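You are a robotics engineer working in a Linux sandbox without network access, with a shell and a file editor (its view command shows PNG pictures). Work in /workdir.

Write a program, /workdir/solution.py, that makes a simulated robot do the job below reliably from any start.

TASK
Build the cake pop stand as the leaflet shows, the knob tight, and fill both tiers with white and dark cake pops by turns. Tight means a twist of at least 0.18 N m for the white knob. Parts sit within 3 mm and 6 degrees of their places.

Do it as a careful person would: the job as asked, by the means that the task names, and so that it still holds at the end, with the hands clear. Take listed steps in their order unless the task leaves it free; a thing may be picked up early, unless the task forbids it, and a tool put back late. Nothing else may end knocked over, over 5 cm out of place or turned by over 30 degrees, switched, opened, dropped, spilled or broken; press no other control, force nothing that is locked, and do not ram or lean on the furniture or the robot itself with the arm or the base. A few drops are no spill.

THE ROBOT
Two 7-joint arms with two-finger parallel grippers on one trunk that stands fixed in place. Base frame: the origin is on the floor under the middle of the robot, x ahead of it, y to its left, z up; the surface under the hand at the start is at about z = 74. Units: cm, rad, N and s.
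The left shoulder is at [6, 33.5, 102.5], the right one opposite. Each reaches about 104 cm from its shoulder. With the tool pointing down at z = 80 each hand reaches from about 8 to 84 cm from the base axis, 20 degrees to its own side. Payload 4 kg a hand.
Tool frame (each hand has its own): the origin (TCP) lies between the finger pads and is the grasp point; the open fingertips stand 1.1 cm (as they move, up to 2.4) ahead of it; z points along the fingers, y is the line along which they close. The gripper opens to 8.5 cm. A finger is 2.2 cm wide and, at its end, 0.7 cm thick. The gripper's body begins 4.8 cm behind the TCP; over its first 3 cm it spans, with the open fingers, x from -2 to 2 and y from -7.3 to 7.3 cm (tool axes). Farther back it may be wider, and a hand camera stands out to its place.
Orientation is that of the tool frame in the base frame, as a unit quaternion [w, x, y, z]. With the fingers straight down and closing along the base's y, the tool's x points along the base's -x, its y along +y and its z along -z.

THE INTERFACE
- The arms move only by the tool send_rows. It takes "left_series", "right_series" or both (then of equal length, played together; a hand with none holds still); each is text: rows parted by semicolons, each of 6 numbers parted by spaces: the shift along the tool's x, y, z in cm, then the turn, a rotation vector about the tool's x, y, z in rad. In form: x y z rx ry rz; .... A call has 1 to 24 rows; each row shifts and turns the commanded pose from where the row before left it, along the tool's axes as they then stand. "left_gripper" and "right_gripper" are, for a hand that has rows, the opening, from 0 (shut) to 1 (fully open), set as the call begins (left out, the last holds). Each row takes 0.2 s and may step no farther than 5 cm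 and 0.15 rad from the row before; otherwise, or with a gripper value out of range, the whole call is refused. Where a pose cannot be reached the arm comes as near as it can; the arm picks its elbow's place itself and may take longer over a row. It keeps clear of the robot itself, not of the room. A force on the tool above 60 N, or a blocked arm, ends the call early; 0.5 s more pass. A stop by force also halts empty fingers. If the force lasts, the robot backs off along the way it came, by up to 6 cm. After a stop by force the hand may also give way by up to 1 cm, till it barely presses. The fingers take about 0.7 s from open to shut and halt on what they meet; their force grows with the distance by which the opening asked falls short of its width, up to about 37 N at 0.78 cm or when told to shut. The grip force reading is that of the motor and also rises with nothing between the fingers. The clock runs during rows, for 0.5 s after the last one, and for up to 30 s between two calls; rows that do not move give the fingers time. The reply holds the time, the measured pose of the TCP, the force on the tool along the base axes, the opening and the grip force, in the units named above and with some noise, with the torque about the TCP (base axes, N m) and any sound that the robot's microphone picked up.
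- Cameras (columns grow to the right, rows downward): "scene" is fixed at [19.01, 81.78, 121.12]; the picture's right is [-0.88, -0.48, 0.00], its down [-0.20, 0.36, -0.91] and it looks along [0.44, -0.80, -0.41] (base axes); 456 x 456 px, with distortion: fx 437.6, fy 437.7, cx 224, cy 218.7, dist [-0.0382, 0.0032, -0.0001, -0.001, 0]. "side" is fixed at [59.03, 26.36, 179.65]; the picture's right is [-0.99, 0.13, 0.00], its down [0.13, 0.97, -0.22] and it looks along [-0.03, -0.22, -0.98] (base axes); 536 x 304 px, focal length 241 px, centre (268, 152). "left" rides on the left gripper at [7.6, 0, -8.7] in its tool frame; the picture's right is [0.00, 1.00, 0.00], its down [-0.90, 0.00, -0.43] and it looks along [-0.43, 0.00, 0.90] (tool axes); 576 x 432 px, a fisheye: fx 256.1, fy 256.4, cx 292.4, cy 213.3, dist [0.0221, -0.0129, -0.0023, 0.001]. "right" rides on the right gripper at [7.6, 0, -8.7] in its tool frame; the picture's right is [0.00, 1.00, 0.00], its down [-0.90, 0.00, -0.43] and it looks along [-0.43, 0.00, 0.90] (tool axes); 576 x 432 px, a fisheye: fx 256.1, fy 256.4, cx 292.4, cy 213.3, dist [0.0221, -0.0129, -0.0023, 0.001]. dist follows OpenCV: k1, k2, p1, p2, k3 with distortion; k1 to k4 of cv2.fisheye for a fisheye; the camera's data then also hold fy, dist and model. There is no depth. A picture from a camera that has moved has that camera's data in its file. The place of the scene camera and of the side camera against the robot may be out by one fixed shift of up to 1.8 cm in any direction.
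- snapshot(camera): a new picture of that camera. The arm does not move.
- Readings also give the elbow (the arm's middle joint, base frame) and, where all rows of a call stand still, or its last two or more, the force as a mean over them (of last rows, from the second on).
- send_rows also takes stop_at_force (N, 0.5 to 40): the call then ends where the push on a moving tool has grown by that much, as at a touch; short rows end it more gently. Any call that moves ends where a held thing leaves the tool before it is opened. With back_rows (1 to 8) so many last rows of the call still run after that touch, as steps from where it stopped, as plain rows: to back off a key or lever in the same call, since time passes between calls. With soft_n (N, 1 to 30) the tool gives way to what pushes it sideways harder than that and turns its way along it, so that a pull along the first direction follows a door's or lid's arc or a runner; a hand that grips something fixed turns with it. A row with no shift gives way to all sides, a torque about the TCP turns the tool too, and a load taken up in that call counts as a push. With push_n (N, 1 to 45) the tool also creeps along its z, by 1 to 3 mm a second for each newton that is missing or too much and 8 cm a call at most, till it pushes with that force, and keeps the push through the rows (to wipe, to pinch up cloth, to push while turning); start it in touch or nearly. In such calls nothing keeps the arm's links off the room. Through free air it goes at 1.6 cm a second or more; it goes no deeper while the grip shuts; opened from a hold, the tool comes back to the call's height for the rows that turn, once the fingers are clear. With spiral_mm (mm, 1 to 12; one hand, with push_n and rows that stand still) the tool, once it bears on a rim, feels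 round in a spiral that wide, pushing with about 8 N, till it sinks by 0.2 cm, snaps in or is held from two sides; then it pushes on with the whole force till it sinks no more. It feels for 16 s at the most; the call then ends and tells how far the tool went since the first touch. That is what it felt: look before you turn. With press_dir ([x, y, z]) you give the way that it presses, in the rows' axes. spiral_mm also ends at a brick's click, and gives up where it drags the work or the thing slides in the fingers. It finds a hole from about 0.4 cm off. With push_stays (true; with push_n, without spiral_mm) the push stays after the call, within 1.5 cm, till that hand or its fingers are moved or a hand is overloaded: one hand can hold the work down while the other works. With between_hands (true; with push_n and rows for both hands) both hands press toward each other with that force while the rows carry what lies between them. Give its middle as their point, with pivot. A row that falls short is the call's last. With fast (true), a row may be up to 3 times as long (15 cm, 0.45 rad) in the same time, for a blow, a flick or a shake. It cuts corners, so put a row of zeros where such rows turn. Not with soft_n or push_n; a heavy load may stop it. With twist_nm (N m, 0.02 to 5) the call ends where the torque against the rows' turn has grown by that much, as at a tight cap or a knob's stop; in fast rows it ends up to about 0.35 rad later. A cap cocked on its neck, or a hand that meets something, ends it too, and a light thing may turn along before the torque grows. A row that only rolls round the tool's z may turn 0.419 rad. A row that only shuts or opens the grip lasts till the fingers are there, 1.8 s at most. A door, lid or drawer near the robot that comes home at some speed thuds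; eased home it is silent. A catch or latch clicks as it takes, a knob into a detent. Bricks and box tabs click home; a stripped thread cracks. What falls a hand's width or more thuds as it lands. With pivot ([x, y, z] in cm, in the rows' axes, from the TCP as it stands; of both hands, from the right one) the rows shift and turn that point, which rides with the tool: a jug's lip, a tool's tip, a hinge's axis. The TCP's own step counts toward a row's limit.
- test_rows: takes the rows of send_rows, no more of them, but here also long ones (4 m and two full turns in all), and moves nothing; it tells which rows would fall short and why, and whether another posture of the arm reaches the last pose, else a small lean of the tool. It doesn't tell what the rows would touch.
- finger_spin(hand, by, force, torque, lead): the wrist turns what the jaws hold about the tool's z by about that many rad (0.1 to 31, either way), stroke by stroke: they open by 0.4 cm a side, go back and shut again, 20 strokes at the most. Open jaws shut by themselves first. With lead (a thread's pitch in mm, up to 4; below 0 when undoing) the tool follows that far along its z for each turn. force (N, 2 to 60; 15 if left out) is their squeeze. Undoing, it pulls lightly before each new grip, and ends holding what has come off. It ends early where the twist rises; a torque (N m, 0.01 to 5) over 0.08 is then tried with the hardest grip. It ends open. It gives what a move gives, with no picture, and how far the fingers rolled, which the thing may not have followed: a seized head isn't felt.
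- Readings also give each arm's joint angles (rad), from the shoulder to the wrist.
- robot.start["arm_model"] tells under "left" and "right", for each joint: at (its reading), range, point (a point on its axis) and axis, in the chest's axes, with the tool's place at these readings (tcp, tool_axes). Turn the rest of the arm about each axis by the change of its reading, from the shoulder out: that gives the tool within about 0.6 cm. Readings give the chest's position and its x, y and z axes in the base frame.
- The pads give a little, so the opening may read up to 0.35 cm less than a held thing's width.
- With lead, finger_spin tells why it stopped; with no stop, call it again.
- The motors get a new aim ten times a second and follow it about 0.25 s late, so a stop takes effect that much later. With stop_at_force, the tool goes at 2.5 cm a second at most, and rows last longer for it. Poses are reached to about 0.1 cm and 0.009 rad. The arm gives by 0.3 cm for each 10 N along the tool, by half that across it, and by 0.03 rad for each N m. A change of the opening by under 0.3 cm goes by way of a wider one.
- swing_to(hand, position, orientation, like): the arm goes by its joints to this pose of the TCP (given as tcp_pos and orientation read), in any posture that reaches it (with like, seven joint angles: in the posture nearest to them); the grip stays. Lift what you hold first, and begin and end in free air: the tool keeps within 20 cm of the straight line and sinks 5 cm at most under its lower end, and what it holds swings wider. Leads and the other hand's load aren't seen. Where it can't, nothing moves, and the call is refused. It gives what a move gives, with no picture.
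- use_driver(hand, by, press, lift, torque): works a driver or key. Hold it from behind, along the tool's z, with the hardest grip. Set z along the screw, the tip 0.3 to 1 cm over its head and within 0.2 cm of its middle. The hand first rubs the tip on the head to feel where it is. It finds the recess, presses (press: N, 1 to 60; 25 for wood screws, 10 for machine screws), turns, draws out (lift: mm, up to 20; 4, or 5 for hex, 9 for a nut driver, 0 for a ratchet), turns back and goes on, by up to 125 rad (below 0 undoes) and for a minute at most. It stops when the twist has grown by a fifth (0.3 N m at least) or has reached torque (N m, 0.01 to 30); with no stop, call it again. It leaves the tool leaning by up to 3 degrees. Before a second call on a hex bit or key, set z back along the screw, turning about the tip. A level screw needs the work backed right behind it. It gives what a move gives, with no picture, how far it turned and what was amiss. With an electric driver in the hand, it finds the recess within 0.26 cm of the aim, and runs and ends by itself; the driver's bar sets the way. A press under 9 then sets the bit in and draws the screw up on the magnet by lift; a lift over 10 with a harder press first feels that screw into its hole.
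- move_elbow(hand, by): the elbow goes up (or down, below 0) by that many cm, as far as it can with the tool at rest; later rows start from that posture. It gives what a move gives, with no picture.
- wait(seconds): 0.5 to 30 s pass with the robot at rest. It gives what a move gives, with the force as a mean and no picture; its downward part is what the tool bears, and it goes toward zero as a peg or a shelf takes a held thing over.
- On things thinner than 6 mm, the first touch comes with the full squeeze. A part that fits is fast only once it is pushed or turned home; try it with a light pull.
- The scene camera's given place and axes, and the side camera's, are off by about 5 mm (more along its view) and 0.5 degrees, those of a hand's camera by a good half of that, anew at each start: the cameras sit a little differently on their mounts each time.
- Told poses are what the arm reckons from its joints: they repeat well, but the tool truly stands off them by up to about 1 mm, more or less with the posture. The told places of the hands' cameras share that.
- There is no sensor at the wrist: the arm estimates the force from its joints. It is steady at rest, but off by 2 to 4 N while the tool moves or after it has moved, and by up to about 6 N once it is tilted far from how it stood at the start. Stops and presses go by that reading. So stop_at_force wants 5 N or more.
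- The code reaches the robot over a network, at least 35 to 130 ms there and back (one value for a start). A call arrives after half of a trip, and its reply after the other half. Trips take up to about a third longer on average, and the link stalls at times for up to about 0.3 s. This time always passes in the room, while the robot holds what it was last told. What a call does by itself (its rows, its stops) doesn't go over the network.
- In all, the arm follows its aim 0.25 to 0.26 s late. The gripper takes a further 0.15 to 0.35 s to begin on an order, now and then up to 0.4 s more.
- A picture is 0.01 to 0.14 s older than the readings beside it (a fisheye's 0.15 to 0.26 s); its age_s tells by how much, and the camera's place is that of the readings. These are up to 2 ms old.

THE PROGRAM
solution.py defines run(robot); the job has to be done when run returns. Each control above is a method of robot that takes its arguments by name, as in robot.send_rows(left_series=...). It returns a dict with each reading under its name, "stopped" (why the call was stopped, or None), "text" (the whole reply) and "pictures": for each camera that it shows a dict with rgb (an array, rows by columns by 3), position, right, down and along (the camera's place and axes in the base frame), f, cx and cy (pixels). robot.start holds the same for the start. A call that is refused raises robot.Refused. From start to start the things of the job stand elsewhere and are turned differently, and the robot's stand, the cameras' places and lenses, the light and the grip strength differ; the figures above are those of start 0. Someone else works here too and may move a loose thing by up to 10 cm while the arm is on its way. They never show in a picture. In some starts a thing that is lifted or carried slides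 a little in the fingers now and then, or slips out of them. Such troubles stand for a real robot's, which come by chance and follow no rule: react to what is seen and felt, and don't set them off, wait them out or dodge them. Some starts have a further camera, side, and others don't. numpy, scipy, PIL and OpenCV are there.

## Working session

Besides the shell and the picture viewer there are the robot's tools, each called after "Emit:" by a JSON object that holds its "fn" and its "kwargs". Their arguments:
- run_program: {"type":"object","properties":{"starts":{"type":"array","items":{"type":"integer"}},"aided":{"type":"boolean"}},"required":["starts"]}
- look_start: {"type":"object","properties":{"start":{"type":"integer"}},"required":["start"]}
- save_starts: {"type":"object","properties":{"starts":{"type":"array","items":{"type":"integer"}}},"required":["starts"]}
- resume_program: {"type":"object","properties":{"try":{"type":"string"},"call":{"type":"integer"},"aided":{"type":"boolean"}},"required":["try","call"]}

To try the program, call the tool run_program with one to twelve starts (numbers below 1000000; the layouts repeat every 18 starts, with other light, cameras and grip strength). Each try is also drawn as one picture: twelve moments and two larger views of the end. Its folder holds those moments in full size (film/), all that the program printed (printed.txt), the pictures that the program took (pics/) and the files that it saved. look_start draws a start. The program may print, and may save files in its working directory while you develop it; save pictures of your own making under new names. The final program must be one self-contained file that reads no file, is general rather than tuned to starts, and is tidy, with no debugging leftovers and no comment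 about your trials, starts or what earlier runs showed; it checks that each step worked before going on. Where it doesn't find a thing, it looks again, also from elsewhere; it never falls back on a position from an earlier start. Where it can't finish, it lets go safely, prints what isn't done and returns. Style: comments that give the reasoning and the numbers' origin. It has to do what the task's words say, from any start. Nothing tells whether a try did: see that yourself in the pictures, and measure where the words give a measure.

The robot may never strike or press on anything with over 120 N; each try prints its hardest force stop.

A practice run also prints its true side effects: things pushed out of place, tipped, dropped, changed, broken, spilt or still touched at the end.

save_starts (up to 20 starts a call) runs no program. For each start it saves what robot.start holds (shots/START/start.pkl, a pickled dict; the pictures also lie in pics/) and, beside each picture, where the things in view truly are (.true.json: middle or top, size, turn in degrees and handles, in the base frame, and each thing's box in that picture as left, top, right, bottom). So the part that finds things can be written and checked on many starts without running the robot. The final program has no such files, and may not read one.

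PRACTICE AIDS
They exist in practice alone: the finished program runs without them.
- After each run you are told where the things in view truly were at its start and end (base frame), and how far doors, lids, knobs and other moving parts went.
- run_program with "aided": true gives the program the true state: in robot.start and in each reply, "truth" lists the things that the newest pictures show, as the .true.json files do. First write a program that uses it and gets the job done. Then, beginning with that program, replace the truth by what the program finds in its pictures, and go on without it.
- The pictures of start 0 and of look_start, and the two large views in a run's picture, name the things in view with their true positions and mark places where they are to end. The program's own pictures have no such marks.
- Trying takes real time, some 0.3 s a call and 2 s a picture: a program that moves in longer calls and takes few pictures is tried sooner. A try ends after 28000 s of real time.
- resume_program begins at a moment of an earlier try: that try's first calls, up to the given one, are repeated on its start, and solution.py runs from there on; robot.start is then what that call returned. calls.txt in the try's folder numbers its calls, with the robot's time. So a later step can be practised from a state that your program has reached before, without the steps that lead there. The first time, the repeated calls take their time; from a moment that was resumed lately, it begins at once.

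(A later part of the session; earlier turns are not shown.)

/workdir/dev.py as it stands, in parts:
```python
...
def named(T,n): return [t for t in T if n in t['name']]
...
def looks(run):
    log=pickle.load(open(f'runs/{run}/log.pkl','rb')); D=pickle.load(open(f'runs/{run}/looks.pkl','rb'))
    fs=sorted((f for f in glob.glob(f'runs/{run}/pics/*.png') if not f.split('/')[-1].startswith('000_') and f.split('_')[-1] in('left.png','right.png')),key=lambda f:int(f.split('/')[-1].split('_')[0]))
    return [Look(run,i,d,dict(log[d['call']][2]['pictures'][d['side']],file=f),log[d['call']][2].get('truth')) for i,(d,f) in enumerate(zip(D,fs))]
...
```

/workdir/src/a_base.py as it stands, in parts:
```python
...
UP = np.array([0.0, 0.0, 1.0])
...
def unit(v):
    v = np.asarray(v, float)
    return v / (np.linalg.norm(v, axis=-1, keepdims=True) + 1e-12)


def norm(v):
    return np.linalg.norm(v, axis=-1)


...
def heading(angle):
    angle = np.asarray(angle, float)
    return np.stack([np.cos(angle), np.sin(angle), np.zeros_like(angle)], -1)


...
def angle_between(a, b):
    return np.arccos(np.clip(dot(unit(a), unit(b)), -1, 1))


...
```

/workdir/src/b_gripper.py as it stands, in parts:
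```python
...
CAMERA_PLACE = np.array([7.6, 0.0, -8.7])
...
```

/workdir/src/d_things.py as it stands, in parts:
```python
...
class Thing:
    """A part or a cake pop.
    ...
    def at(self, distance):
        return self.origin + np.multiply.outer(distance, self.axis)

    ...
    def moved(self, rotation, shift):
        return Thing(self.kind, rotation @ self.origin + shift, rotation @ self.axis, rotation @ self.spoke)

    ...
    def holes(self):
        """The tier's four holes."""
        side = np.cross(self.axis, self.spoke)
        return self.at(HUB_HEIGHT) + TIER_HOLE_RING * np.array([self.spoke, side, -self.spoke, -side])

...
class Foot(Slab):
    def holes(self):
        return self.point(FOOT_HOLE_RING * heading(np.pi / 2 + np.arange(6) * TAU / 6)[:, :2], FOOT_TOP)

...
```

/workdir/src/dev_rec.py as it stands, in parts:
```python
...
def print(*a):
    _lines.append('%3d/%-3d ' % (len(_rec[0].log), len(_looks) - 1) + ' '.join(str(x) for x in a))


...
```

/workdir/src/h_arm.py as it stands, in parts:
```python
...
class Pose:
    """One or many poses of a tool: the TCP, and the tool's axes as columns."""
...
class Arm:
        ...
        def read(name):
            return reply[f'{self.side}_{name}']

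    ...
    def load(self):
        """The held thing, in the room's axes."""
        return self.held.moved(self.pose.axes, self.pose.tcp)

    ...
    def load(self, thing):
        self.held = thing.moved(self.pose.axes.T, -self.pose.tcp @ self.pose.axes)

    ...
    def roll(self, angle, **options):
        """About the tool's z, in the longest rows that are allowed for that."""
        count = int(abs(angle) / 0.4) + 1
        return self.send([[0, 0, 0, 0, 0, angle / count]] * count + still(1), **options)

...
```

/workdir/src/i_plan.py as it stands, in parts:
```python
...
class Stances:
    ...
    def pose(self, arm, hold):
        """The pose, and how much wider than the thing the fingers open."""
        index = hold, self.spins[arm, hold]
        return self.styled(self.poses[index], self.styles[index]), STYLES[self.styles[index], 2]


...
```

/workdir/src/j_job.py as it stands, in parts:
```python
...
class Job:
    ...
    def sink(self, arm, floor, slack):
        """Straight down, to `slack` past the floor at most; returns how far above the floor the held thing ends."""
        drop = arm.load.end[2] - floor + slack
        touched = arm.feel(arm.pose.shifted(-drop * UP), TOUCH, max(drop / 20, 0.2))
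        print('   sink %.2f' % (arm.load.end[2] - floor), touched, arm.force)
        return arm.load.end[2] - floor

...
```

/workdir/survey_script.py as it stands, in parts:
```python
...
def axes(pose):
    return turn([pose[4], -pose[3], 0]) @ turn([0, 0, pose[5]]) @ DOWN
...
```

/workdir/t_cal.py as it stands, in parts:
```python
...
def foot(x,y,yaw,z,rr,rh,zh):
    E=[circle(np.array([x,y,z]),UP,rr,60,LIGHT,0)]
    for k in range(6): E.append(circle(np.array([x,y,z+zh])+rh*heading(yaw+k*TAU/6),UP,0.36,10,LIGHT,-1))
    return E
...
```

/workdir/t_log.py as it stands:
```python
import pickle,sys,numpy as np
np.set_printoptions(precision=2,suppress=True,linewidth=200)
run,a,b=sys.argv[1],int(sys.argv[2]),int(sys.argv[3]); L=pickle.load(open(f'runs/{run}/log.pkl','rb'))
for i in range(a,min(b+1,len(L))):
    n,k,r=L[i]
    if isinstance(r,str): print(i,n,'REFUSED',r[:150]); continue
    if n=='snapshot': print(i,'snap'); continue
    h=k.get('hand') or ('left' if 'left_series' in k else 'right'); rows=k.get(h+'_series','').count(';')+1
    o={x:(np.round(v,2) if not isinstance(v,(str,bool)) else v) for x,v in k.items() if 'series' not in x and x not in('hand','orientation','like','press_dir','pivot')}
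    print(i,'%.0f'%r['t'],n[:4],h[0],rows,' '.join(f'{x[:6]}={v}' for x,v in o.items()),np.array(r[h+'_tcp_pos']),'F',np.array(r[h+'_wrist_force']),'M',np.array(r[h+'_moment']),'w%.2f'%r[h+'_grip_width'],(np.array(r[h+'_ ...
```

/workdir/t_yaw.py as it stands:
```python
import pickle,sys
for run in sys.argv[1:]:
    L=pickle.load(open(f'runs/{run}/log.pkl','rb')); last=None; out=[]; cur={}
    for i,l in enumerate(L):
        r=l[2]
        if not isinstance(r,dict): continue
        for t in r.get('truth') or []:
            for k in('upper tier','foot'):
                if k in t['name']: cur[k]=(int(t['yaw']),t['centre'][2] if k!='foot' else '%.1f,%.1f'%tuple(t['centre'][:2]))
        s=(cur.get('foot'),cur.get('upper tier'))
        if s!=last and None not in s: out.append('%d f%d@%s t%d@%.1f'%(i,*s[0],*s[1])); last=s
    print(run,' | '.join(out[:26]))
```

```bash
cd /workdir && python3 t_log.py 017_start73 158 178 | cut -c1-170; python3 t_yaw.py 017_start73 017_start64 017_start63| cut -c1-600; python3 t_log.py 017_start64 222 262 | cut -c1-170
```

```text
158 457 send l 2 left_g=0.55 [63.81 10.97 90.11] F [1.3 1.2 1.5] M [-0.21  0.25  0.23] w4.72  
159 459 send l 5  [63.81 11.04 90.18] F [-0.1  0.8  2.1] M [-0.17 -0.1   0.07] w4.72  
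160 461 send l 2 left_g=0.0 [63.84 11.04 90.22] F [-0.2  0.4  2.3] M [-0.02 -0.24  0.21] w2.88  
161 463 send l 7 twist_=0.45 [63.77 10.86 90.04] F [-0.9  0.4  1.5] M [ 0.05 -0.18  0.09] w2.88  stopped in row 3 (left hand): the torque grew by the amount asked; the
162 464 send l 2 left_g=0.55 [63.81 10.86 90.04] F [-0.8  0.7  2. ] M [-0.1  -0.19  0.07] w4.72  
163 466 send l 4  [63.79 10.87 90.  ] F [-1.8 -0.3  0.9] M [-0.02 -0.48  0.16] w4.72  
164 467 send l 2 left_g=0.0 [63.74 10.9  90.08] F [-4.6  0.9  1. ] M [-0.01 -0.25  0.14] w2.88  
165 469 send l 7 twist_=0.45 [63.76 10.88 90.02] F [-1.3  2.3  1.9] M [-0.42 -0.37 -0.19] w2.88  stopped in row 3 (left hand): the torque grew by the amount asked; the
166 470 send l 2 left_g=0.55 [63.8  10.87 90.03] F [-2.4  1.1  1.1] M [-0.33 -0.48  0.14] w4.72  
167 472 send l 3  [63.82 10.88 89.96] F [-1.8 -0.4  1.2] M [ 0.13 -0.46  0.33] w4.68  
168 474 send l 2 left_g=0.0 [63.73 10.88 90.01] F [-2.5  0.1  0.5] M [-0.09 -0.04  0.17] w2.88  
169 477 send l 7 twist_=0.45 [63.72 10.9  89.96] F [-3.  -2.7  0.2] M [ 0.24 -0.16  0.41] w2.88  
170 478 send l 2 left_g=0.55 [63.77 10.91 89.97] F [0.2 0.7 0.4] M [ 0.   -0.03  0.29] w4.72  
171 480 send l 5  [63.78 10.84 90.08] F [-1.1  0.1  2.8] M [ 0.06 -0.35  0.14] w4.72  
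172 482 send l 2 left_g=0.0 [63.76 10.89 90.1 ] F [-2.6 -0.6  4. ] M [ 0.02 -0.18 -0.05] w2.88  
173 483 send l 7 twist_=0.45 [63.78 10.91 90.03] F [-5.5 -1.4  1.5] M [ 0.16 -0.23 -0.3 ] w2.88  stopped in row 2 (left hand): the torque grew by the amount asked; the
174 484 send l 2 left_g=0.55 [63.92 10.93 90.04] F [-1.4 -1.  -0.2] M [ 0.18 -0.35  0.01] w4.72  
175 486 send l 3  [63.93 10.92 90.15] F [-0.5 -1.2  0.6] M [ 0.19 -0.27  0.23] w4.72  
176 487 send l 2 left_g=0.0 [63.89 11.08 90.04] F [-1.1  1.1  0. ] M [ 0.22 -0.25  0.08] w2.88  
177 488 send l 7 twist_=0.45 [63.91 10.99 90.  ] F [-1.2  3.2  2.3] M [-0.25 -0.45 -0.16] w2.88  stopped in row 2 (left hand): the torque grew by the amount asked; the
178 490 send l 2 left_g=0.55 [63.83 10.91 89.99] F [-0.8  0.6  1.6] M [-0.21 -0.29  0.23] w4.72  
017_start73 0 f-92@63.5,10.8 t-180@76.6 | 68 f-92@63.5,10.8 t178@79.1 | 69 f-92@63.5,10.8 t-95@91.2 | 70 f-92@63.5,10.8 t-95@91.1 | 71 f-92@63.5,10.8 t-93@90.6 | 73 f-92@63.5,10.8 t-93@90.3 | 74 f-92@63.5,10.8 t-93@88.8 | 75 f-92@63.6,10.8 t-93@83.1 | 76 f-92@63.6,10.8 t-93@83.0 | 123 f-92@63.7,10.9 t-93@83.0 | 135 f-93@63.7,10.9 t-94@83.0 | 136 f-92@63.7,10.9 t-94@83.0 | 137 f-93@63.7,10.9 t-94@83.0 | 173 f-93@63.8,10.9 t-94@83.0 | 296 f-92@63.8,10.9 t-94@83.0 | 316 f-93@63.8,10.9 t-94@83.0 | 361 f-92@63.8,10.9 t-94@83.0
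017_start64 0 f-90@60.5,19.7 t-177@76.6 | 115 f-90@60.4,19.8 t-177@76.6 | 116 f-90@60.4,19.9 t-177@76.6 | 130 f-90@60.4,19.9 t-177@79.1 | 131 f-90@60.4,19.9 t180@91.2 | 133 f-90@60.4,19.9 t180@90.6 | 135 f-90@60.4,19.9 t-180@90.2 | 136 f-90@60.5,19.8 t-180@88.7 | 137 f-90@60.5,19.8 t180@88.5 | 138 f-89@60.6,19.7 t179@83.0 | 139 f-89@60.6,19.7 t180@83.0 | 180 f-89@60.7,19.8 t179@83.0 | 187 f-89@60.8,19.8 t179@83.0 | 188 f-89@60.8,19.9 t179@83.0 | 201 f-89@60.9,19.9 t179@83.0 | 230 f-89@60.9,20.0 t179@83.0 | 233 f-89@61.0,20.0 t179@83.0 | 234 f-89@61.0,19.9 t179@83.0 | 258 f-89@60.8,19.8 t179@83
017_start63 0 f-98@62.4,16.1 t-90@76.6 | 71 f-98@62.3,16.2 t-90@76.6 | 72 f-98@62.3,16.3 t-90@76.6 | 86 f-98@62.3,16.3 t-90@79.1 | 87 f-98@62.3,16.3 t-96@91.2 | 89 f-98@62.3,16.3 t-96@90.6 | 91 f-98@62.3,16.3 t-97@90.3 | 92 f-98@62.3,16.3 t-97@89.6 | 93 f-100@62.4,16.4 t-109@83.0 | 94 f-100@62.3,16.3 t-108@83.0 | 113 f-100@62.3,16.4 t-108@83.0 | 134 f-101@62.5,16.4 t-109@83.0 | 142 f-101@62.5,16.5 t-109@83.0 | 155 f-101@62.6,16.5 t-109@83.0 | 156 f-101@62.6,16.6 t-109@83.0 | 177 f-100@62.5,16.5 t-108@83.0 | 729 f-100@62.5,16.6 t-108@83.0 | 749 f-100@62.5,16.5 t-108@83.0
222 596 send l 2  [60.91 19.94 90.95] F [-3.2  0.3  4. ] M [ 0.06 -0.36 -0.04] w2.43  
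223 598 send l 2 left_g=0.55 [60.94 20.01 91.19] F [-0.6  1.1  0.1] M [-0.05 -0.2  -0.12] w4.72  
224 600 send l 5  [60.88 19.92 90.49] F [-1.4 -1.3 -1.6] M [ 0.21 -0.29  0.  ] w4.72  
225 602 send l 2 left_g=0.0 [60.81 19.95 90.46] F [-3.8  0.9 -1.7] M [ 0.04 -0.26 -0.08] w2.89  
226 604 send l 7 twist_=0.45 [61.02 19.67 91.75] F [-4.4 -2.  17.9] M [ 0.15 -0.11 -0.1 ] w0.00  
227 606 send l 2 left_g=0.55 [61.03 19.68 91.73] F [-1.4 -0.2 -0.5] M [ 0.06 -0.21 -0.08] w4.72  
228 608 send l 5  [60.84 19.95 90.43] F [-2.1  0.9  0.6] M [-0.03 -0.36  0.04] w4.72  
229 609 send l 2 left_g=0.0 [60.87 19.97 90.5 ] F [-4.   1.1  1.6] M [-0.18 -0.41 -0.06] w2.83  
230 611 send l 7 twist_=0.45 [61.05 19.59 91.77] F [-4.2 -1.3 17.5] M [-0.05 -0.32 -0.06] w0.00  
231 614 send l 2 left_g=0.55 [61.09 19.62 91.74] F [-2.6  0.6 -0.9] M [-0.07 -0.49 -0.15] w4.67  
232 616 send l 6  [60.84 19.91 90.46] F [-1.3 -0.3 -0.9] M [ 0.15 -0.23  0.01] w4.67  
233 617 send l 2 left_g=0.0 [60.85 20.01 90.46] F [-2.9  2.7  0.3] M [ 0.05 -0.36 -0.1 ] w2.89  
234 620 send l 7 twist_=0.45 [61.14 19.59 91.75] F [-1.3  0.3  0.6] M [-0.01 -0.25 -0.22] w0.00  stopped in row 7 (left hand): the held thing left the tool; the comman
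235 621 send l 2 left_g=0.55 [61.15 19.59 91.71] F [-1.7  0.8  0. ] M [-0.09 -0.22 -0.19] w4.72  
236 623 send l 6  [61.12 19.61 91.7 ] F [-2.   0.6  0.2] M [-0.09 -0.41 -0.11] w4.72  
237 625 send l 2 left_g=0.0 [61.11 19.63 91.72] F [-0.6 -0.5 -0.1] M [ 0.09 -0.2  -0.07] w0.00  
238 627 send l 7 twist_=0.45 [61.13 19.64 91.79] F [ 0.2  1.2 -0.1] M [-0.08 -0.14 -0.21] w0.00  
239 629 send l 2 left_g=0.55 [61.1  19.65 91.7 ] F [-1.  -0.8 -0.1] M [ 0.11 -0.3  -0.12] w4.72  
240 631 send l 6  [61.13 19.58 91.71] F [-0.9 -0.3  0.8] M [-0.05 -0.13 -0.16] w4.72  
241 632 send l 2 left_g=0.0 [61.08 19.55 91.74] F [-1.7 -0.4 -0.1] M [ 0.07 -0.28  0.03] w0.00  
242 634 send l 7 twist_=0.45 [61.11 19.7  91.78] F [-2.  1.  0.] M [ 0.01 -0.26 -0.09] w0.00  
243 636 send l 2 left_g=0.55 [61.14 19.63 91.77] F [ 0.1  0.8 -2.1] M [-0.09 -0.04 -0.15] w4.75  
244 638 send l 5  [61.05 19.61 91.69] F [-2.1 -0.8 -0.3] M [ 0.05 -0.44 -0.09] w4.75  
245 639 send l 2  [61.07 19.6  91.74] F [-2.3  0.7 -0.5] M [-0.01 -0.51 -0.16] w4.75  
246 640 send l 2  [61.09 19.64 91.73] F [-1.  -0.5 -1.2] M [ 0.03 -0.32 -0.01] w4.75  
247 641 send l 2  [61.09 19.64 91.7 ] F [-1.  -1.  -0.9] M [ 0.18 -0.19 -0.1 ] w4.75  
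248 642 send l 2  [61.14 19.64 91.76] F [-2.7  1.4 -1.2] M [-0.26 -0.53 -0.06] w4.75  
249 643 send l 2  [61.13 19.62 91.75] F [-3.7  0.8  0.7] M [-0.01 -0.61 -0.18] w4.75  
250 644 send l 2  [61.14 19.62 91.76] F [-1.7  0.3  0. ] M [ 0.06 -0.27 -0.09] w4.75  
251 645 send l 2  [61.12 19.64 91.73] F [0.  0.6 1.8] M [ 0.1   0.03 -0.23] w4.75  
252 646 send l 2  [61.11 19.56 91.8 ] F [-1.  -0.5  0.2] M [ 0.14 -0.22 -0.2 ] w4.75  
253 647 send l 3  [61.07 19.55 91.75] F [-1.2  0.   0.6] M [ 0.13 -0.12  0.  ] w4.75  
254 649 send l 2 left_g=0.0 [61.12 19.57 91.78] F [-0.4 -0.4  1.8] M [ 0.07 -0.13  0.04] w0.00  
255 650 send l 2 left_g=0.55 [61.1  19.62 91.79] F [-1.5  0.   0.7] M [ 0.1  -0.24 -0.2 ] w4.75  
256 652 send l 7  [61.   19.47 96.8 ] F [-0.6  0.3 -0.3] M [ 0.01 -0.26 -0.13] w4.75  
257 653 send l 2  [61.05 19.4  96.78] F [ 0.2  0.5 -0.5] M [-0.14 -0.02 -0.04] w4.75  
258 656 send r 14  [47.02 19.32 83.29] F [-0.5  0.8 -2.3] M [-0.12 -0.14 -0.12] w0.00  
259 658 send r 24  [47.1 19.3 91. ] F [-0.1  0.9 -3.1] M [-0.11  0.08 -0.04] w0.00  
260 658 send r 16  [48.31 19.38 92.26] F [ 0.4  1.8 -3.2] M [-0.18  0.   -0.22] w0.00  
261 659 send r 7 stop_a=20 [48.28 19.41 92.28] F [ 0.1  1.7 -3.2] M [-0.15 -0.04 -0.23] w0.00  
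262 664 swin r 1 positi=[ 40. -51. 105.] [ 39.97 -50.96 105.02] F [ 0.   0.  -0.8] M [0.15 0.02 0.14] w0.00  
```

```bash
cd /workdir && python3 t_log.py 017_start64 196 208 | cut -c1-150; for s in 63 66 67 71; do echo "== $s"; grep -n -A14 "^.\{8\}tier \[" runs/017_start$s/dev.txt | cut -c1-140 | head -24; done; python3 t_yaw.py 017_start66 017_start67 017_start71 | cut -c1-520
```

```text
196 398 send l 8 stop_a=9.0 [60.83 19.89 91.9 ] F [ 0.  -1.1  1.1] M [ 0.23 -0.04  0.14] w4.67  
197 snap
198 399 send l 3  [60.96 19.98 91.97] F [-1.4 -0.8 -0.5] M [ 0.16 -0.33  0.01] w4.67  
199 401 send l 5 stop_a=9.0 [60.95 19.85 90.33] F [-0.6  0.2  1.5] M [ 0.11 -0.17  0.07] w4.67  
200 450 fing l 1 by=12 force=20 torque=0.3 lead=1.25 [60.84 19.91 90.29] F [ 0.1  0.  -1. ] M [0.   0.   0.06] w4.21  
201 510 fing l 1 by=12 force=20 torque=0.3 lead=1.25 [60.84 19.93 90.38] F [-1.6 -1.2 -0.6] M [ 0.31 -0.28 -0.03] w4.21  
202 576 fing l 1 by=12 force=20 torque=0.3 lead=1.25 [60.87 19.94 90.49] F [-1.5 -1.1  0.3] M [ 0.3  -0.34 -0.07] w4.24  the twist at the wrist rose t
203 577 send l 2 left_g=0.55 [60.85 19.95 90.48] F [-2.  -1.6  0.4] M [ 0.34 -0.41  0.02] w4.75  
204 578 send l 3  [60.84 19.93 90.51] F [-1.1  0.   0.3] M [ 0.03 -0.2  -0.13] w4.75  
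205 579 send l 2  [60.9  19.98 90.51] F [-2.2 -1.2  1.2] M [ 0.24 -0.4  -0.13] w4.75  
206 580 send l 2  [60.88 19.95 90.51] F [-0.8  0.1 -0.4] M [-0.07 -0.27 -0.1 ] w4.75  
207 581 send l 2  [60.88 19.97 90.48] F [-2.1 -0.7 -0.5] M [ 0.07 -0.31 -0.11] w4.75  
208 582 send l 2  [60.87 19.92 90.49] F [-2.2 -1.2 -0.4] M [ 0.17 -0.44  0.01] w4.75  
== 63
24: 76/22  tier [67.4 44.2 78.8] -> [62.3 16.1 85.2] left pitch 0 yaw 0 style 1 cost 1.0
25- 80/23     resight tier [-0.   -0.05 -0.01] 102 0.77
26- 83/24     resight tier [-0.02  0.01 -0.02] 84 0.83
27- 86/24     opening 2.76
28- 89/25     held tier [ 0.08 -0.06  0.   -0.01] [0.04 0.03 0.   0.01] 89 0.74 -0.15
29- 89/25     slab [ 0.    0.15 -0.  ] 63 1.00
30- 91/26     held tier [ 0.05 -0.02  0.   -0.  ] [0.04 0.02 0.   0.01] 90 0.76 -0.26
31- 91/26     slab [0.01 0.   0.  ] 64 1.00
32- 93/26     entry 0.32 True [-1.1  0.2 -0.6]
33- 94/26     spiral 7.10 None [0.7 2.1 7.2]
34- 95/26     sink -0.42 False [1.2 0.9 3. ]
35- 98/27     resight tier [-0.22  0.01 -0.18] 86 0.56
36- 98/27  collar [75.4 39.9 75.6] -> [62.3 16.3 86.4] left pitch -15 yaw -0 style 1 cost 4.7
37-101/28     resight collar [-0.02 -0.03  0.  ] 24 1.00
38-104/29     resight collar [-0.02 -0.   -0.  ] 24 1.00
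== 66
15: 59/18  tier [58.8 46.  78.8] -> [59.5 16.5 85.2] left pitch 0 yaw 0 style 1 cost 1.0
16- 63/19     resight tier [-0.05  0.03 -0.  ] 103 0.82
17- 66/20     resight tier [ 0.06  0.1  -0.01] 84 0.71
18- 69/20     opening 2.69
19- 72/21     held tier [ 0.04  0.04  0.   -0.03] [0.04 0.02 0.   0.01] 70 0.84 -0.32
20- 72/21     slab [-0.01 -0.02  0.  ] 62 1.00
21- 74/22     held tier [ 0.01  0.    0.   -0.  ] [0.03 0.02 0.   0.01] 70 0.83 -0.28
22- 74/22     slab [ 0.   -0.03 -0.  ] 63 1.00
23- 76/22     entry 0.11 True [-0.7  0.6  1.6]
24- 77/22     spiral 1.19 stopped in row 4 (left hand): it sank and bears again, or is held from two sides; the commanded pose is now the me
25- 78/22     sink 5.52 True [-0.3 -0.6  0.2]
26- 79/22  Trouble: the upper tier does not go down the rod.
27-105/34     hidden []
28-105/34     survey [59.6  16.6   0.06] 45 ['column'] col kno whi:b whi whi:b whi:b whi dar dar:b dar:b dar:b dar:b
29-108/35     held tier [ 0.07 -0.04 -0.    0.01] [0.07 0.03 0.   0.01] 71 0.41 -0.39
== 67
15: 59/18  tier [66.1 52.3 78.9] -> [62.  21.2 85.2] left pitch 0 yaw 0 style 1 cost 1.0
16- 63/19     resight tier [ 0.02 -0.07  0.02] 102 0.83
17- 66/20     resight tier [ 0.08 -0.05 -0.02] 91 0.76
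18- 69/20     opening 2.77
19- 73/21     held tier [ 0.1  -0.02  0.   -0.01] [0.04 0.02 0.   0.01] 94 0.77 -0.33
20- 73/21     slab [-0.24  0.03  0.  ] 62 1.00
21- 75/22     held tier [ 0.05 -0.03  0.   -0.  ] [0.04 0.02 0.   0.01] 94 0.80 -0.25
22- 75/22     slab [ 0.05  0.   -0.  ] 62 1.00
23- 77/22     entry 1.12 False [-1.  -2.  -2.7]
24- 78/22     sink 5.37 True [-0.8 -0.1 -1.4]
25- 79/22     spiral 7.02 None [2.1 2.2 5.3]
26- 80/22     sink -0.33 False [2.1 1.4 0.7]
27- 83/23     resight tier [-0.14 -0.12  0.13] 98 0.54
28- 83/23  collar [63.3 40.5 75.6] -> [61.9 21.2 86.4] left pitch 0 yaw 0 style 1 cost 2.6
29- 86/24     resight collar [-0.01 -0.09 -0.  ] 30 0.97
== 71
15: 57/18  tier [71.2 41.3 78.9] -> [61.8 16.4 85.2] left pitch 0 yaw 0 style 1 cost 1.0
16- 60/19     resight tier [-0.08 -0.05 -0.03] 102 0.81
17- 63/20     resight tier [-0.07  0.02 -0.  ] 84 0.69
18- 66/20     opening 2.72
19- 69/21     held tier [ 0.12 -0.01  0.   -0.02] [0.04 0.02 0.   0.01] 89 0.78 -0.36
20- 69/21     slab [ 0.05 -0.06 -0.  ] 58 1.00
21- 71/22     held tier [ 0.06 -0.02  0.   -0.  ] [0.04 0.02 0.   0.01] 89 0.79 -0.16
22- 71/22     slab [-0.02 -0.   -0.  ] 65 0.98
23- 73/22     entry 1.13 False [-1.6  0.1 -0.4]
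24- 74/22     sink -0.02 False [-0.8 -0.5  0.9]
25- 77/23     resight tier [-0.02  0.14  0.1 ] 97 0.54
26- 77/23  collar [59.8 45.3 75.6] -> [61.8 16.4 86.4] left pitch 0 yaw 0 style 1 cost 2.6
27- 81/24     resight collar [-0.14 -0.05  0.  ] 31 1.00
28- 84/25     resight collar [-0.06  0.01 -0.  ] 30 1.00
29- 87/25     opening 2.13
017_start66 0 f-87@59.5,16.5 t-163@76.6 | 54 f-87@59.5,16.6 t-163@76.6 | 68 f-87@59.5,16.6 t-161@76.6 | 69 f-87@59.5,16.6 t-161@79.1 | 70 f-87@59.5,16.6 t-174@91.1 | 71 f-87@59.5,16.6 t-174@91.2 | 72 f-87@59.5,16.6 t-175@90.6 | 74 f-87@59.5,16.6 t-176@90.2 | 75 f-87@59.5,16.6 t-176@89.7 | 76 f-87@59.6,16.7 t-176@88.6 | 78 f-87@59.6,16.7 t-176@91.2 | 79 f-87@59.6,16.7 t-73@100.3 | 83 f-87@59.6,16.7 t-73@97.4 | 85 f-87@59.6,16.7 t-74@97.2 | 89 f-87@59.6,16.7 t-74@97.3 | 91 f-87@59.6,16.7 t-72@101.4 | 92 f-87@59.6,16.
017_start67 0 f-90@62.0,21.1 t-149@76.6 | 54 f-90@61.9,21.1 t-149@76.6 | 69 f-90@61.9,21.1 t-149@79.1 | 70 f-90@61.9,21.1 t90@93.4 | 71 f-90@61.9,21.1 t90@91.0 | 73 f-90@61.9,21.1 t89@90.5 | 75 f-90@61.9,21.1 t89@90.2 | 76 f-90@61.9,21.1 t89@88.7 | 77 f-90@61.9,21.1 t90@88.5 | 78 f-89@62.0,21.2 t99@83.0 | 79 f-89@61.9,21.1 t98@83.0 | 120 f-89@62.1,21.3 t97@83.0 | 141 f-89@62.2,21.4 t97@83.0 | 164 f-89@62.1,21.3 t98@83.0 | 367 f-89@62.1,21.3 t97@83.0
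017_start71 0 f-88@61.7,16.5 t-3@76.6 | 53 f-88@61.8,16.5 t-3@76.6 | 66 f-88@61.8,16.5 t-3@79.1 | 67 f-88@61.8,16.5 t-85@91.0 | 68 f-88@61.8,16.5 t-85@91.1 | 69 f-88@61.8,16.5 t-87@90.6 | 71 f-88@61.8,16.5 t-87@90.2 | 72 f-88@61.8,16.5 t-87@88.7 | 73 f-88@61.8,16.4 t-82@83.1 | 74 f-88@61.8,16.4 t-82@83.0 | 115 f-88@61.9,16.5 t-82@83.0 | 122 f-88@62.0,16.5 t-82@83.0 | 123 f-88@62.1,16.6 t-82@83.0 | 135 f-88@62.1,16.6 t-83@83.0 | 189 f-88@62.2,16.6 t-83@83.0 | 201 f-88@62.0,16.5 t-82@83.0 | 372 f-87@61.9,16.6 t-82@83
```

```bash
cd /workdir && for s in 63 67 75; do echo "== $s"; grep -B28 -m1 "does not go into" runs/017_start$s/dev.txt | grep -v resight | cut -c1-130 | sed 's/\] \[[^]]*\]/]/' ; done
```

```text
== 63
178/39  dark [67.4  1.1 84. ] -> [65.7 18.6 90.7] left pitch -10 yaw -0 style 0 cost 0.1
191/41     opening 3.17
194/42     held dark [-0.04 -0.07  0.    0.  ] 28 0.92 0.49
194/42     stick 1.73 [-0.01  0.02] 20 0.70 -0.04 turned 2.2
194/42     slab [-0.02  0.08  0.01] 67 1.00
196/43     held dark [-0.01  0.   -0.    0.  ] 29 0.86 0.51
196/43     stick 1.49 [-0.   -0.01] 20 1.00 0.42 turned 1.3
196/43     hole [ 0.05 -0.01] 12 0.08 0.02
198/43     sink 2.08 True [-2.4 -0.5  1. ]
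202/44     held dark [-0.02 -0.06  0.    0.  ] 29 0.50 -0.61
202/44     slid? [ 0.14 -0.06  0.    0.  ] 29 0.78 1.00
202/44     stick 1.72 [ 0.   -0.01] 19 0.79 0.10 turned 1.7
202/44     touch [0.07 0.04 0.27]
203/44     hole [ 0.14 -0.01] 9 0.24 -0.00
205/44     sink 2.21 True [-2.4 -1.1  3. ]
209/45     held dark [-0.02 -0.06  0.    0.  ] 28 0.46 -0.98
209/45     slid? [ 0.23 -0.05  0.    0.  ] 29 0.87 0.81
209/45     stick 1.45 [-0.   -0.01] 20 0.70 0.22 turned 1.8
209/45     touch [0. 0. 0.]
210/45     hole [ 0.1  -0.08] 10 0.29 -0.02
212/45     sink 1.97 True [-1.2 -0.2  0.6]
216/46     held dark [-0.05 -0.14  0.    0.  ] 29 0.79 -0.83
216/46     stick 1.75 [ 0.   -0.01] 19 1.00 0.41 turned 1.0
216/46     touch [0.02 0.01 0.1 ]
217/46     hole [ 0.12 -0.01] 9 0.48 0.09
219/46     sink 2.16 True [-2.4 -0.4  1.2]
220/46  Trouble: the stick does not go into the hole in the tier.
== 67
205/44     sink 0.05 True [-1.5 -0.5 -0.9]
208/45  dark [74.1  2.6 84. ] -> [59.2 18.4 90.7] left pitch 0 yaw -20 style 0 cost 0.6
217/47     opening 2.96
220/48     held dark [-0.07 -0.07  0.    0.  ] 26 0.84 0.91
220/48     stick 1.42 [-0.   -0.01] 20 0.81 -0.08 turned 3.0
220/48     slab [0.02 0.01 0.01] 66 1.00
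222/49     held dark [-0.01  0.   -0.    0.  ] 26 0.73 1.01
222/49     stick 1.39 [ 0.   -0.01] 20 0.71 0.01 turned 2.0
222/49     hole [ 0.12 -0.11] 9 0.22 0.01
224/49     sink 2.03 True [-1.4  1.2 -1.1]
228/50     held dark [-0.02 -0.01 -0.    0.  ] 26 0.69 1.05
228/50     stick 1.69 [ 0. -0.] 20 1.00 -0.06 turned 2.8
228/50     touch [-0.   -0.01 -0.03]
229/50     hole [0. 0.] 0 0.00 0.00
231/50     sink 1.95 True [-2.7 -1.7  0. ]
235/51     held dark [-0.02 -0.   -0.    0.  ] 26 0.73 1.15
235/51     stick 1.55 [ 0.01 -0.  ] 19 1.00 -0.02 turned 1.9
235/51     touch [0.   0.01 0.01]
236/51     hole [0.01 0.11] 10 0.22 -0.01
238/51     sink 1.96 True [ 0.4 -1.2 -0.5]
242/52     held dark [-0.01  0.   -0.    0.  ] 26 0.77 1.14
242/52     stick 1.67 [0. 0.] 18 0.89 0.24 turned 1.1
242/52     touch [0.   0.01 0.03]
243/52     hole [ 0.1  -0.09] 9 0.44 0.04
245/52     sink 2.00 True [-2.1 -0.6 -0.3]
246/52  Trouble: the stick does not go into the hole in the tier.
== 75
247/61     sink 0.03 True [-1.5 -1.   2.2]
250/62  dark [ 69.2 -29.4  84. ] -> [56.1 -8.4 90.7] right pitch 0 yaw 0 style 0 cost 0.1
260/64     opening 3.17
263/65     held dark [-0.02 -0.01  0.    0.  ] 29 0.93 0.71
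263/65     stick 1.41 [-0.01 -0.01] 20 1.00 0.17 turned 1.3
263/65     slab [-0.11 -0.06  0.  ] 70 0.97
265/66     held dark [-0.01  0.01 -0.    0.  ] 30 0.92 0.65
265/66     stick 1.20 [-0.  0.] 20 0.70 -0.01 turned 5.1
265/66     hole [-0.01  0.21] 12 0.83 -0.15
267/66     sink 2.04 True [-1.  -0.8  0.8]
271/67     held dark [-0.01  0.   -0.    0.  ] 29 0.93 0.55
271/67     stick 1.27 [-0.01  0.02] 20 0.45 0.12 turned 1.7
271/67     touch [-0.   -0.   -0.01]
272/67     hole [-0.11  0.28] 8 0.88 -0.05
274/67     sink 2.01 True [-0.8 -0.6  1.3]
278/68     held dark [-0.01 -0.   -0.    0.  ] 29 0.96 0.59
278/68     stick 1.19 [-0.02  0.02] 19 0.67 0.17 turned 8.1
278/68     touch [-0.05 -0.03 -0.14]
279/68     hole [-0.04  0.25] 12 0.83 0.01
281/68     sink 1.75 True [-0.4 -1.2  0.9]
285/69     held dark [-0.02 -0.02 -0.    0.  ] 29 0.90 0.89
285/69     stick 1.30 [0.01 0.  ] 19 0.63 0.03 turned 9.1
285/69     touch [0.02 0.01 0.11]
286/69     hole [-0.07  0.24] 7 0.71 -0.06
288/69     sink 2.04 True [-0.1 -0.6  1.5]
289/69  Trouble: the stick does not go into the hole in the tier.
```

```bash
cd /workdir && cat > t_ins.py <<'E'
"""Outcome of each insertion attempt: look index, stick and hole fit, shortfall."""
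import sys,re
for run in sys.argv[1:]:
    L=open(f'runs/{run}/dev.txt').read().split('\n'); out=[]; st=ho=None
    for l in L:
        t=l[8:].strip(); k=l[4:7].strip()
        if ' -> ' in t: out.append('\n   '+re.sub(r'\[.*\] -> ','',t)[:58]+' :')
        if t.startswith('stick '): st=t.split()[1]+'/'+t.split()[-1]
        if t.startswith('hole '): ho=t.split()[-2]
        if t.startswith('sink') and ho: out.append('%s(%s h%s)=%s'%(k,st,ho,t.split()[1]))
        if t.startswith('Trouble'): out.append('T%s:%s'%(k,t[13:50]))
    s=' '.join(out).split('\n'); print('==',run); print('\n'.join(x for x in s if re.search(r'=(1|2|-0\.[6-9]|0\.[6-9])|T\d',x)))
E
python3 t_ins.py $(cd runs; ls -d 017* | grep -v 68) | cut -c1-330
```

```text
== 017_start63
   dark [65.7 18.6 90.7] left pitch -10 yaw -0 style 0 cost 0 : 43(1.49/1.3 h0.08)=2.08 44(1.72/1.7 h0.24)=2.21 45(1.45/1.8 h0.29)=1.97 46(1.75/1.0 h0.48)=2.16 T46:stick does not go into the hole in th 64(1.22/1.3 h1.00)=0.11 
   dark [65.8 18.3 90.7] right pitch 42 yaw 0 style 1 cost 3. : T69:stick of the dark cake pop does not s 
   dark [65.9 18.3 90.7] left pitch 30 yaw 0 style 0 cost 0.8 : T91:stick of the dark cake pop does not s 
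   dark [65.9 18.3 90.7] left pitch 30 yaw 0 style 1 cost 4.0 : 113(1.90/0.4 h0.60)=1.95 114(1.49/0.7 h0.60)=1.98 115(1.54/0.3 h1.00)=2.00 116(1.70/0.1 h0.60)=2.01 T116:stick does not go into the hole in th T134:stick of the dark cake pop does not s 
   dark [65.9 18.3 90.7] right pitch 42 yaw 0 style 1 cost 4. : 156(0.71/9.1 h0.92)=1.97 157(0.80/9.7 h0.67)=1.66 T158:stick of the dark cake pop does not s 
   white [60.8 19.9 90.7] left pitch 54 yaw 0 style 1 cost 3. : 190(1.64/0.3 h0.58)=1.89 191(1.62/0.3 h0.58)=2.01 192(1.63/0.5 h0.50)=1.99 193(1.62/0.2 h0.55)=1.98 T193:stick does not go into the hole in th 211(1.87/0.2 h0.50)=0.00 
== 017_start64
   column [60.5 19.8 80.8] left pitch 30 yaw 0 style 0 cost 1 : T13:left arm fell short. 
   column [60.4 19.7 80.8] left pitch 30 yaw 0 style 0 cost 1 : T25:left arm fell short. 
   knob [60.6 19.7 89.4] left pitch 0 yaw 0 style 0 cost 0.8 : T59:knob is no longer between the fingers 
   dark [58.  17.3 90.7] left pitch 0 yaw -20 style 0 cost 0. : 92(1.52/3.5 h0.92)=1.93 93(1.59/1.5 h1.00)=1.98 94(1.52/3.2 h0.83)=1.94 95(1.80/0.5 h1.00)=2.00 T95:stick does not go into the hole in th 114(1.82/0.3 h1.00)=0.20 
   white [67.7 24.  84.2] left pitch 15 yaw -20 style 0 cost  : 124(1.60/2.3 h0.90)=1.41 125(1.56/1.6 h0.80)=1.25 125(1.56/1.6 h0.80)=1.22 126(1.40/0.7 h0.70)=1.24 126(1.40/0.7 h0.70)=1.23 127(1.72/1.8 h0.55)=1.20 127(1.72/1.8 h0.55)=1.22 T127:stick does not go into the hole in th 145(1.71/0.5 h0.91)=1.28 145(1.71/0.5 h0.91)=1.2
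   white [67.7 23.9 84.2] left pitch 30 yaw 0 style 0 cost 2. : 205(1.90/0.5 h0.92)=1.92 206(1.79/0.2 h0.45)=-0.02 
   white [61.1 12.4 84.2] right pitch 30 yaw 0 style 1 cost 2 : 211(1.83/0.1 h1.00)=1.94 212(1.77/3.0 h0.89)=1.97 213(1.78/0.5 h1.00)=1.85 214(1.57/6.0 h1.00)=1.95 T214:stick does not go into the hole in th 232(1.56/1.9 h0.67)=1.84 233(1.58/3.2 h0.50)=1.78 234(1.58/4.0 h0.50)=1.82 235(1.75/2.4 h0.80)=1.84 T235:stick does not go 
== 017_start66
   tier [59.5 16.5 85.2] left pitch 0 yaw 0 style 1 cost 1.0 : T22:upper tier does not go down the rod. 
   dark [57.3 14.1 90.7] left pitch -10 yaw -0 style 0 cost 0 : 64(1.10/3.5 h1.00)=1.96 65(1.10/3.1 h0.82)=-0.01 
   dark [66.8 13.5 84.2] right pitch 15 yaw 20 style 0 cost 2 : 75(1.74/0.9 h0.60)=2.04 76(1.50/2.3 h0.67)=1.84 77(1.65/0.4 h1.00)=1.97 78(1.59/0.2 h0.55)=-0.02 
   white [66.4 21.2 84.2] left pitch 15 yaw -20 style 0 cost  : 83(1.68/0.9 h0.80)=1.93 84(1.71/1.4 h1.00)=1.99 85(1.70/0.6 h0.73)=-0.01 
   white [60.2  9.2 84.2] left pitch 30 yaw 20 style 3 cost 6 : 90(1.87/0.3 h0.73)=1.96 91(1.56/1.1 h0.70)=2.00 92(1.75/0.2 h0.75)=1.98 93(1.74/0.6 h1.00)=1.98 T93:stick does not go into the hole in th 111(1.90/0.3 h0.92)=0.02 
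   white [60.2  9.2 84.2] right pitch 15 yaw 40 style 5 cost  : T114:fingers closed to 2.5 cm on the white 
   dark [59.4 24.5 84.2] left pitch -10 yaw -20 style 0 cost  : T139:stick of the dark cake pop does not s 
== 017_start67
   dark [59.2 18.4 90.7] left pitch 0 yaw -20 style 0 cost 0. : 49(1.39/2.0 h0.22)=2.03 50(1.69/2.8 h0.00)=1.95 51(1.55/1.9 h0.22)=1.96 52(1.67/1.1 h0.44)=2.00 T52:stick does not go into the hole in th 70(1.72/0.3 h0.91)=0.03 
== 017_start69
   column [54.8  1.3 80.8] left pitch 30 yaw 0 style 0 cost 1 : T13:left arm fell short. 
   dark [52.1 -1.4 90.7] right pitch 0 yaw 0 style 0 cost 0.1 : 68(0.90/1.8 h0.90)=2.08 69(0.96/0.8 h0.91)=2.01 70(0.94/1.0 h0.91)=1.97 T71:stick of the dark cake pop does not s 
== 017_start70
   column [56.6  6.  80.8] left pitch 30 yaw 0 style 0 cost 1 : T13:left arm fell short. 
   collar [56.7  5.9 86.4] left pitch 0 yaw 0 style 1 cost 3. : T37:brass collar has left the left hand. 
   dark [56.8 13.7 84.2] right pitch -66 yaw -20 style 1 cost : T104:foot is not where it was. T123:stick of the dark cake pop does not s 
== 017_start71

== 017_start72
   dark [56.2  2.6 90.7] right pitch 0 yaw 0 style 0 cost 0.1 : 54(1.07/14.3 h1.00)=1.77 55(1.34/10.4 h0.83)=2.12 56(1.56/2.1 h1.00)=1.99 57(1.33/0.4 h1.00)=2.01 T57:stick does not go into the hole in th 76(1.69/1.2 h1.00)=0.01 
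   white [65.7  9.  84.2] left pitch 15 yaw -20 style 0 cost  : 81(1.85/0.2 h0.90)=1.73 82(1.49/1.8 h0.75)=1.57 83(1.53/0.3 h0.70)=1.79 84(1.49/1.3 h0.83)=1.51 T84:stick does not go into the hole in th 103(1.87/0.4 h0.91)=1.54 104(1.83/0.7 h1.00)=1.54 105(1.84/0.6 h1.00)=1.56 106(1.82/0.7 h1.00)=1.57 T106:stick does not go into 
   white [58.8 -2.4 84.2] right pitch 15 yaw 0 style 0 cost 0 : 141(1.45/0.5 h0.91)=1.98 142(1.87/0.6 h1.00)=-0.02 
   dark [52.2  1.5 84.2] right pitch 42 yaw 0 style 2 cost 7. : T150:right arm fell short. T150:right arm fell short. T150:right arm fell short. T150:right arm fell short. T150:right arm fell short. T150:right arm fell short. T150:right arm fell short. T150:right arm fell short. T150:right arm fell short. T150:right arm fell sho
== 017_start73
   dark [56.8  7.3 84.2] left pitch 42 yaw 0 style 1 cost 3.0 : 92(1.90/0.2 h0.70)=1.99 93(1.90/0.5 h0.70)=1.78 94(1.89/0.3 h0.60)=-0.01
== 017_start74
   white [67.1  8.3 90.7] left pitch 42 yaw 0 style 1 cost 3. : T43:stick of the white cake pop does not  
   white [60.7 12.6 90.7] right pitch 0 yaw 20 style 0 cost 0 : 80(1.07/4.2 h0.83)=2.01 81(1.67/1.3 h1.00)=1.96 82(1.82/1.2 h0.90)=1.93 83(1.55/3.0 h0.89)=2.01 T83:stick does not go into the hole in th 101(1.86/0.9 h0.78)=0.08 
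   white [69.9 15.3 84.2] left pitch 15 yaw -20 style 0 cost  : 111(1.89/0.1 h0.80)=1.66 112(1.61/2.0 h0.83)=1.63 113(1.68/2.6 h0.75)=1.66 114(1.63/1.8 h0.92)=1.50 T114:stick does not go into the hole in th 132(1.90/0.1 h1.00)=1.53 133(1.90/0.7 h1.00)=1.51 134(1.83/0.6 h0.89)=1.52 135(1.79/1.7 h0.89)=1.55 T135:stick does not go 
   white [56.6 13.2 84.2] right pitch 54 yaw 0 style 1 cost 4 : 202(1.86/0.9 h0.75)=1.87 203(1.90/0.6 h0.67)=-0.02
== 017_start75
   column [58.7 -5.9 80.8] left pitch 30 yaw 0 style 0 cost 1 : T13:left arm fell short. 
   dark [56.1 -8.4 90.7] right pitch 0 yaw 0 style 0 cost 0.1 : 66(1.20/5.1 h0.83)=2.04 67(1.27/1.7 h0.88)=2.01 68(1.19/8.1 h0.83)=1.75 69(1.30/9.1 h0.71)=2.04 T69:stick does not go into the hole in th 88(1.88/0.6 h0.70)=-0.13 
   dark [42.3 18.  75.6] right pitch 67 yaw 0 style 3 cost 6. : T90:dark cake pop is not where it was. 
   white [65.5 -2.4 84.2] left pitch 15 yaw -20 style 0 cost  : 110(1.68/1.4 h0.73)=1.94 111(1.70/1.8 h0.83)=2.00 112(1.75/3.3 h0.60)=0.01 
```

```bash
cd /workdir && cat > t_tip.py <<'E'
"""At each sight_mouth look: estimate vs truth at the end of the following sink."""
from dev import *
import dev,builtins; P=builtins.print
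dev.__dict__['print']=lambda *a:None
run=sys.argv[1]; L=looks(run); log=pickle.load(open(f'runs/{run}/log.pkl','rb')); lines=open(f'runs/{run}/dev.txt').read().split('\n')
for i in map(int,sys.argv[2:]):
    l=L[i]; n=L[i+1]
    s=[x for x in lines if x[4:7].strip()==str(i) and 'sink' in x]
    if not s: continue
    c=int(s[0][:3]) if s[0][3]=='/' else None; c-=1; side=l.arm.side
    for cc in (c-1,c):
        r=log[cc][2]; pose=Pose(r[side+'_tcp_pos'],Rotation.from_quat(np.roll(r[side+'_orientation'],-1)).as_matrix())
        ld=n.arm.held.moved(pose.axes,pose.tcp)
        T=min(named(r['truth'],'cake'),key=lambda t:norm(np.array(t['centre'])-ld.at(3.95)))
        F=named(r['truth'],'round')[0]; foot=Foot(*F['centre'][:2],np.radians(F['yaw']+90)); 
        tr=named(r['truth'],'upper'); H=list(foot.holes())
        if tr: H+=list(Thing('tier',[*tr[0]['centre'][:2],85.2],-UP,heading(np.radians(tr[0]['yaw']+45))).holes())
        h=min(H,key=lambda h:norm(h-ld.end))
        P(run[-2:],i,cc,'est tip-hole',ld.end-h,'true mid-hole',(T['centre']-h)-[0,0,5.5],'tilt',T['tilt'],'esttilt %.1f'%np.degrees(angle_between(ld.axis,-UP)),'cam',unit((pose.tcp+pose.axes@CAMERA_PLACE-h))[:2],s[0][8:].split()[1] if cc==c else '')
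E
export OMP_NUM_THREADS=1; python3 t_tip.py 017_start63 113 114 115 190 191 211; python3 t_tip.py 017_start64 92 93 95 114 124 211 213 232;  python3 t_tip.py 017_start66 75 77 78 90 92 111
```

```text
63 113 403 est tip-hole [0.01 0.07 0.46] true mid-hole [0.03 0.13 0.5 ] tilt 1 esttilt 0.2 cam [0.16 0.6 ] 
63 113 404 est tip-hole [ 0.05  0.04 -0.05] true mid-hole [ 0.13  0.13 -0.  ] tilt 1 esttilt 0.1 cam [0.17 0.61] 1.95
63 114 410 est tip-hole [0.08 0.02 0.55] true mid-hole [0.13 0.13 0.5 ] tilt 2 esttilt 0.2 cam [0.16 0.59] 
63 114 411 est tip-hole [ 0.06  0.04 -0.02] true mid-hole [ 0.13  0.23 -0.  ] tilt 2 esttilt 0.2 cam [0.16 0.6 ] 1.98
63 115 417 est tip-hole [-0.15  0.01  0.51] true mid-hole [-0.07  0.13  0.5 ] tilt 2 esttilt 0.1 cam [0.15 0.59] 
63 115 418 est tip-hole [-0.08 -0.03  0.  ] true mid-hole [ 0.03  0.13 -0.  ] tilt 2 esttilt 0.1 cam [0.16 0.6 ] 2.00
63 190 643 est tip-hole [-0.03  0.08  0.51] true mid-hole [-0.03  0.33  0.6 ] tilt 1 esttilt 0.2 cam [-0.21  0.77] 
63 190 644 est tip-hole [-0.03  0.04 -0.11] true mid-hole [-0.03  0.33 -0.  ] tilt 1 esttilt 0.3 cam [-0.21  0.78] 1.89
63 191 650 est tip-hole [-0.11  0.1   0.52] true mid-hole [-0.03  0.23  0.5 ] tilt 2 esttilt 0.3 cam [-0.21  0.76] 
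63 191 651 est tip-hole [-0.08  0.02  0.01] true mid-hole [-0.03  0.23 -0.  ] tilt 2 esttilt 0.3 cam [-0.21  0.78] 2.01
64 92 401 est tip-hole [-0.19  0.38  0.54] true mid-hole [0.11 0.51 0.6 ] tilt 5 esttilt 0.3 cam [0.11 0.34] 
64 92 402 est tip-hole [-0.14  0.3  -0.07] true mid-hole [ 0.11  0.51 -0.  ] tilt 6 esttilt 0.3 cam [0.11 0.35] 1.93
64 93 408 est tip-hole [-0.33  0.26  0.55] true mid-hole [0.01 0.41 0.6 ] tilt 5 esttilt 0.1 cam [0.1  0.35] 
64 93 409 est tip-hole [-0.34  0.21 -0.02] true mid-hole [-0.09  0.31 -0.  ] tilt 5 esttilt 0.2 cam [0.1  0.36] 1.98
64 95 422 est tip-hole [-0.2   0.21  0.53] true mid-hole [0.11 0.51 0.5 ] tilt 8 esttilt 0.2 cam [0.09 0.33] 
64 95 423 est tip-hole [-0.15  0.2   0.  ] true mid-hole [ 0.21  0.51 -0.  ] tilt 8 esttilt 0.2 cam [0.09 0.33] 2.00
66 75 301 est tip-hole [-0.04 -0.21  0.44] true mid-hole [-0.06 -0.2   0.3 ] tilt 2 esttilt 0.5 cam [ 0.23 -0.45] 
66 75 302 est tip-hole [ 0.09 -0.05  0.04] true mid-hole [-0.06 -0.2   0.  ] tilt 3 esttilt 0.3 cam [ 0.24 -0.45] 2.04
66 77 315 est tip-hole [ 0.06 -0.09  0.5 ] true mid-hole [ 0.14 -0.2   0.5 ] tilt 2 esttilt 0.3 cam [ 0.23 -0.46] 
66 77 316 est tip-hole [ 0.07 -0.1  -0.03] true mid-hole [ 0.14 -0.2   0.  ] tilt 2 esttilt 0.3 cam [ 0.24 -0.47] 1.97Traceback (most recent call last):
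  File "/workdir/t_tip.py", line 13, in <module>
    ld=n.arm.held.moved(pose.axes,pose.tcp)
       ^^^^^^^^^^^^^^^^
AttributeError: 'NoneType' object has no attribute 'moved'
Traceback (most recent call last):
  File "/workdir/t_tip.py", line 13, in <module>
    ld=n.arm.held.moved(pose.axes,pose.tcp)
       ^^^^^^^^^^^^^^^^
AttributeError: 'NoneType' object has no attribute 'moved'
Traceback (most recent call last):
  File "/workdir/t_tip.py", line 13, in <module>
    ld=n.arm.held.moved(pose.axes,pose.tcp)
       ^^^^^^^^^^^^^^^^
AttributeError: 'NoneType' object has no attribute 'moved'
```

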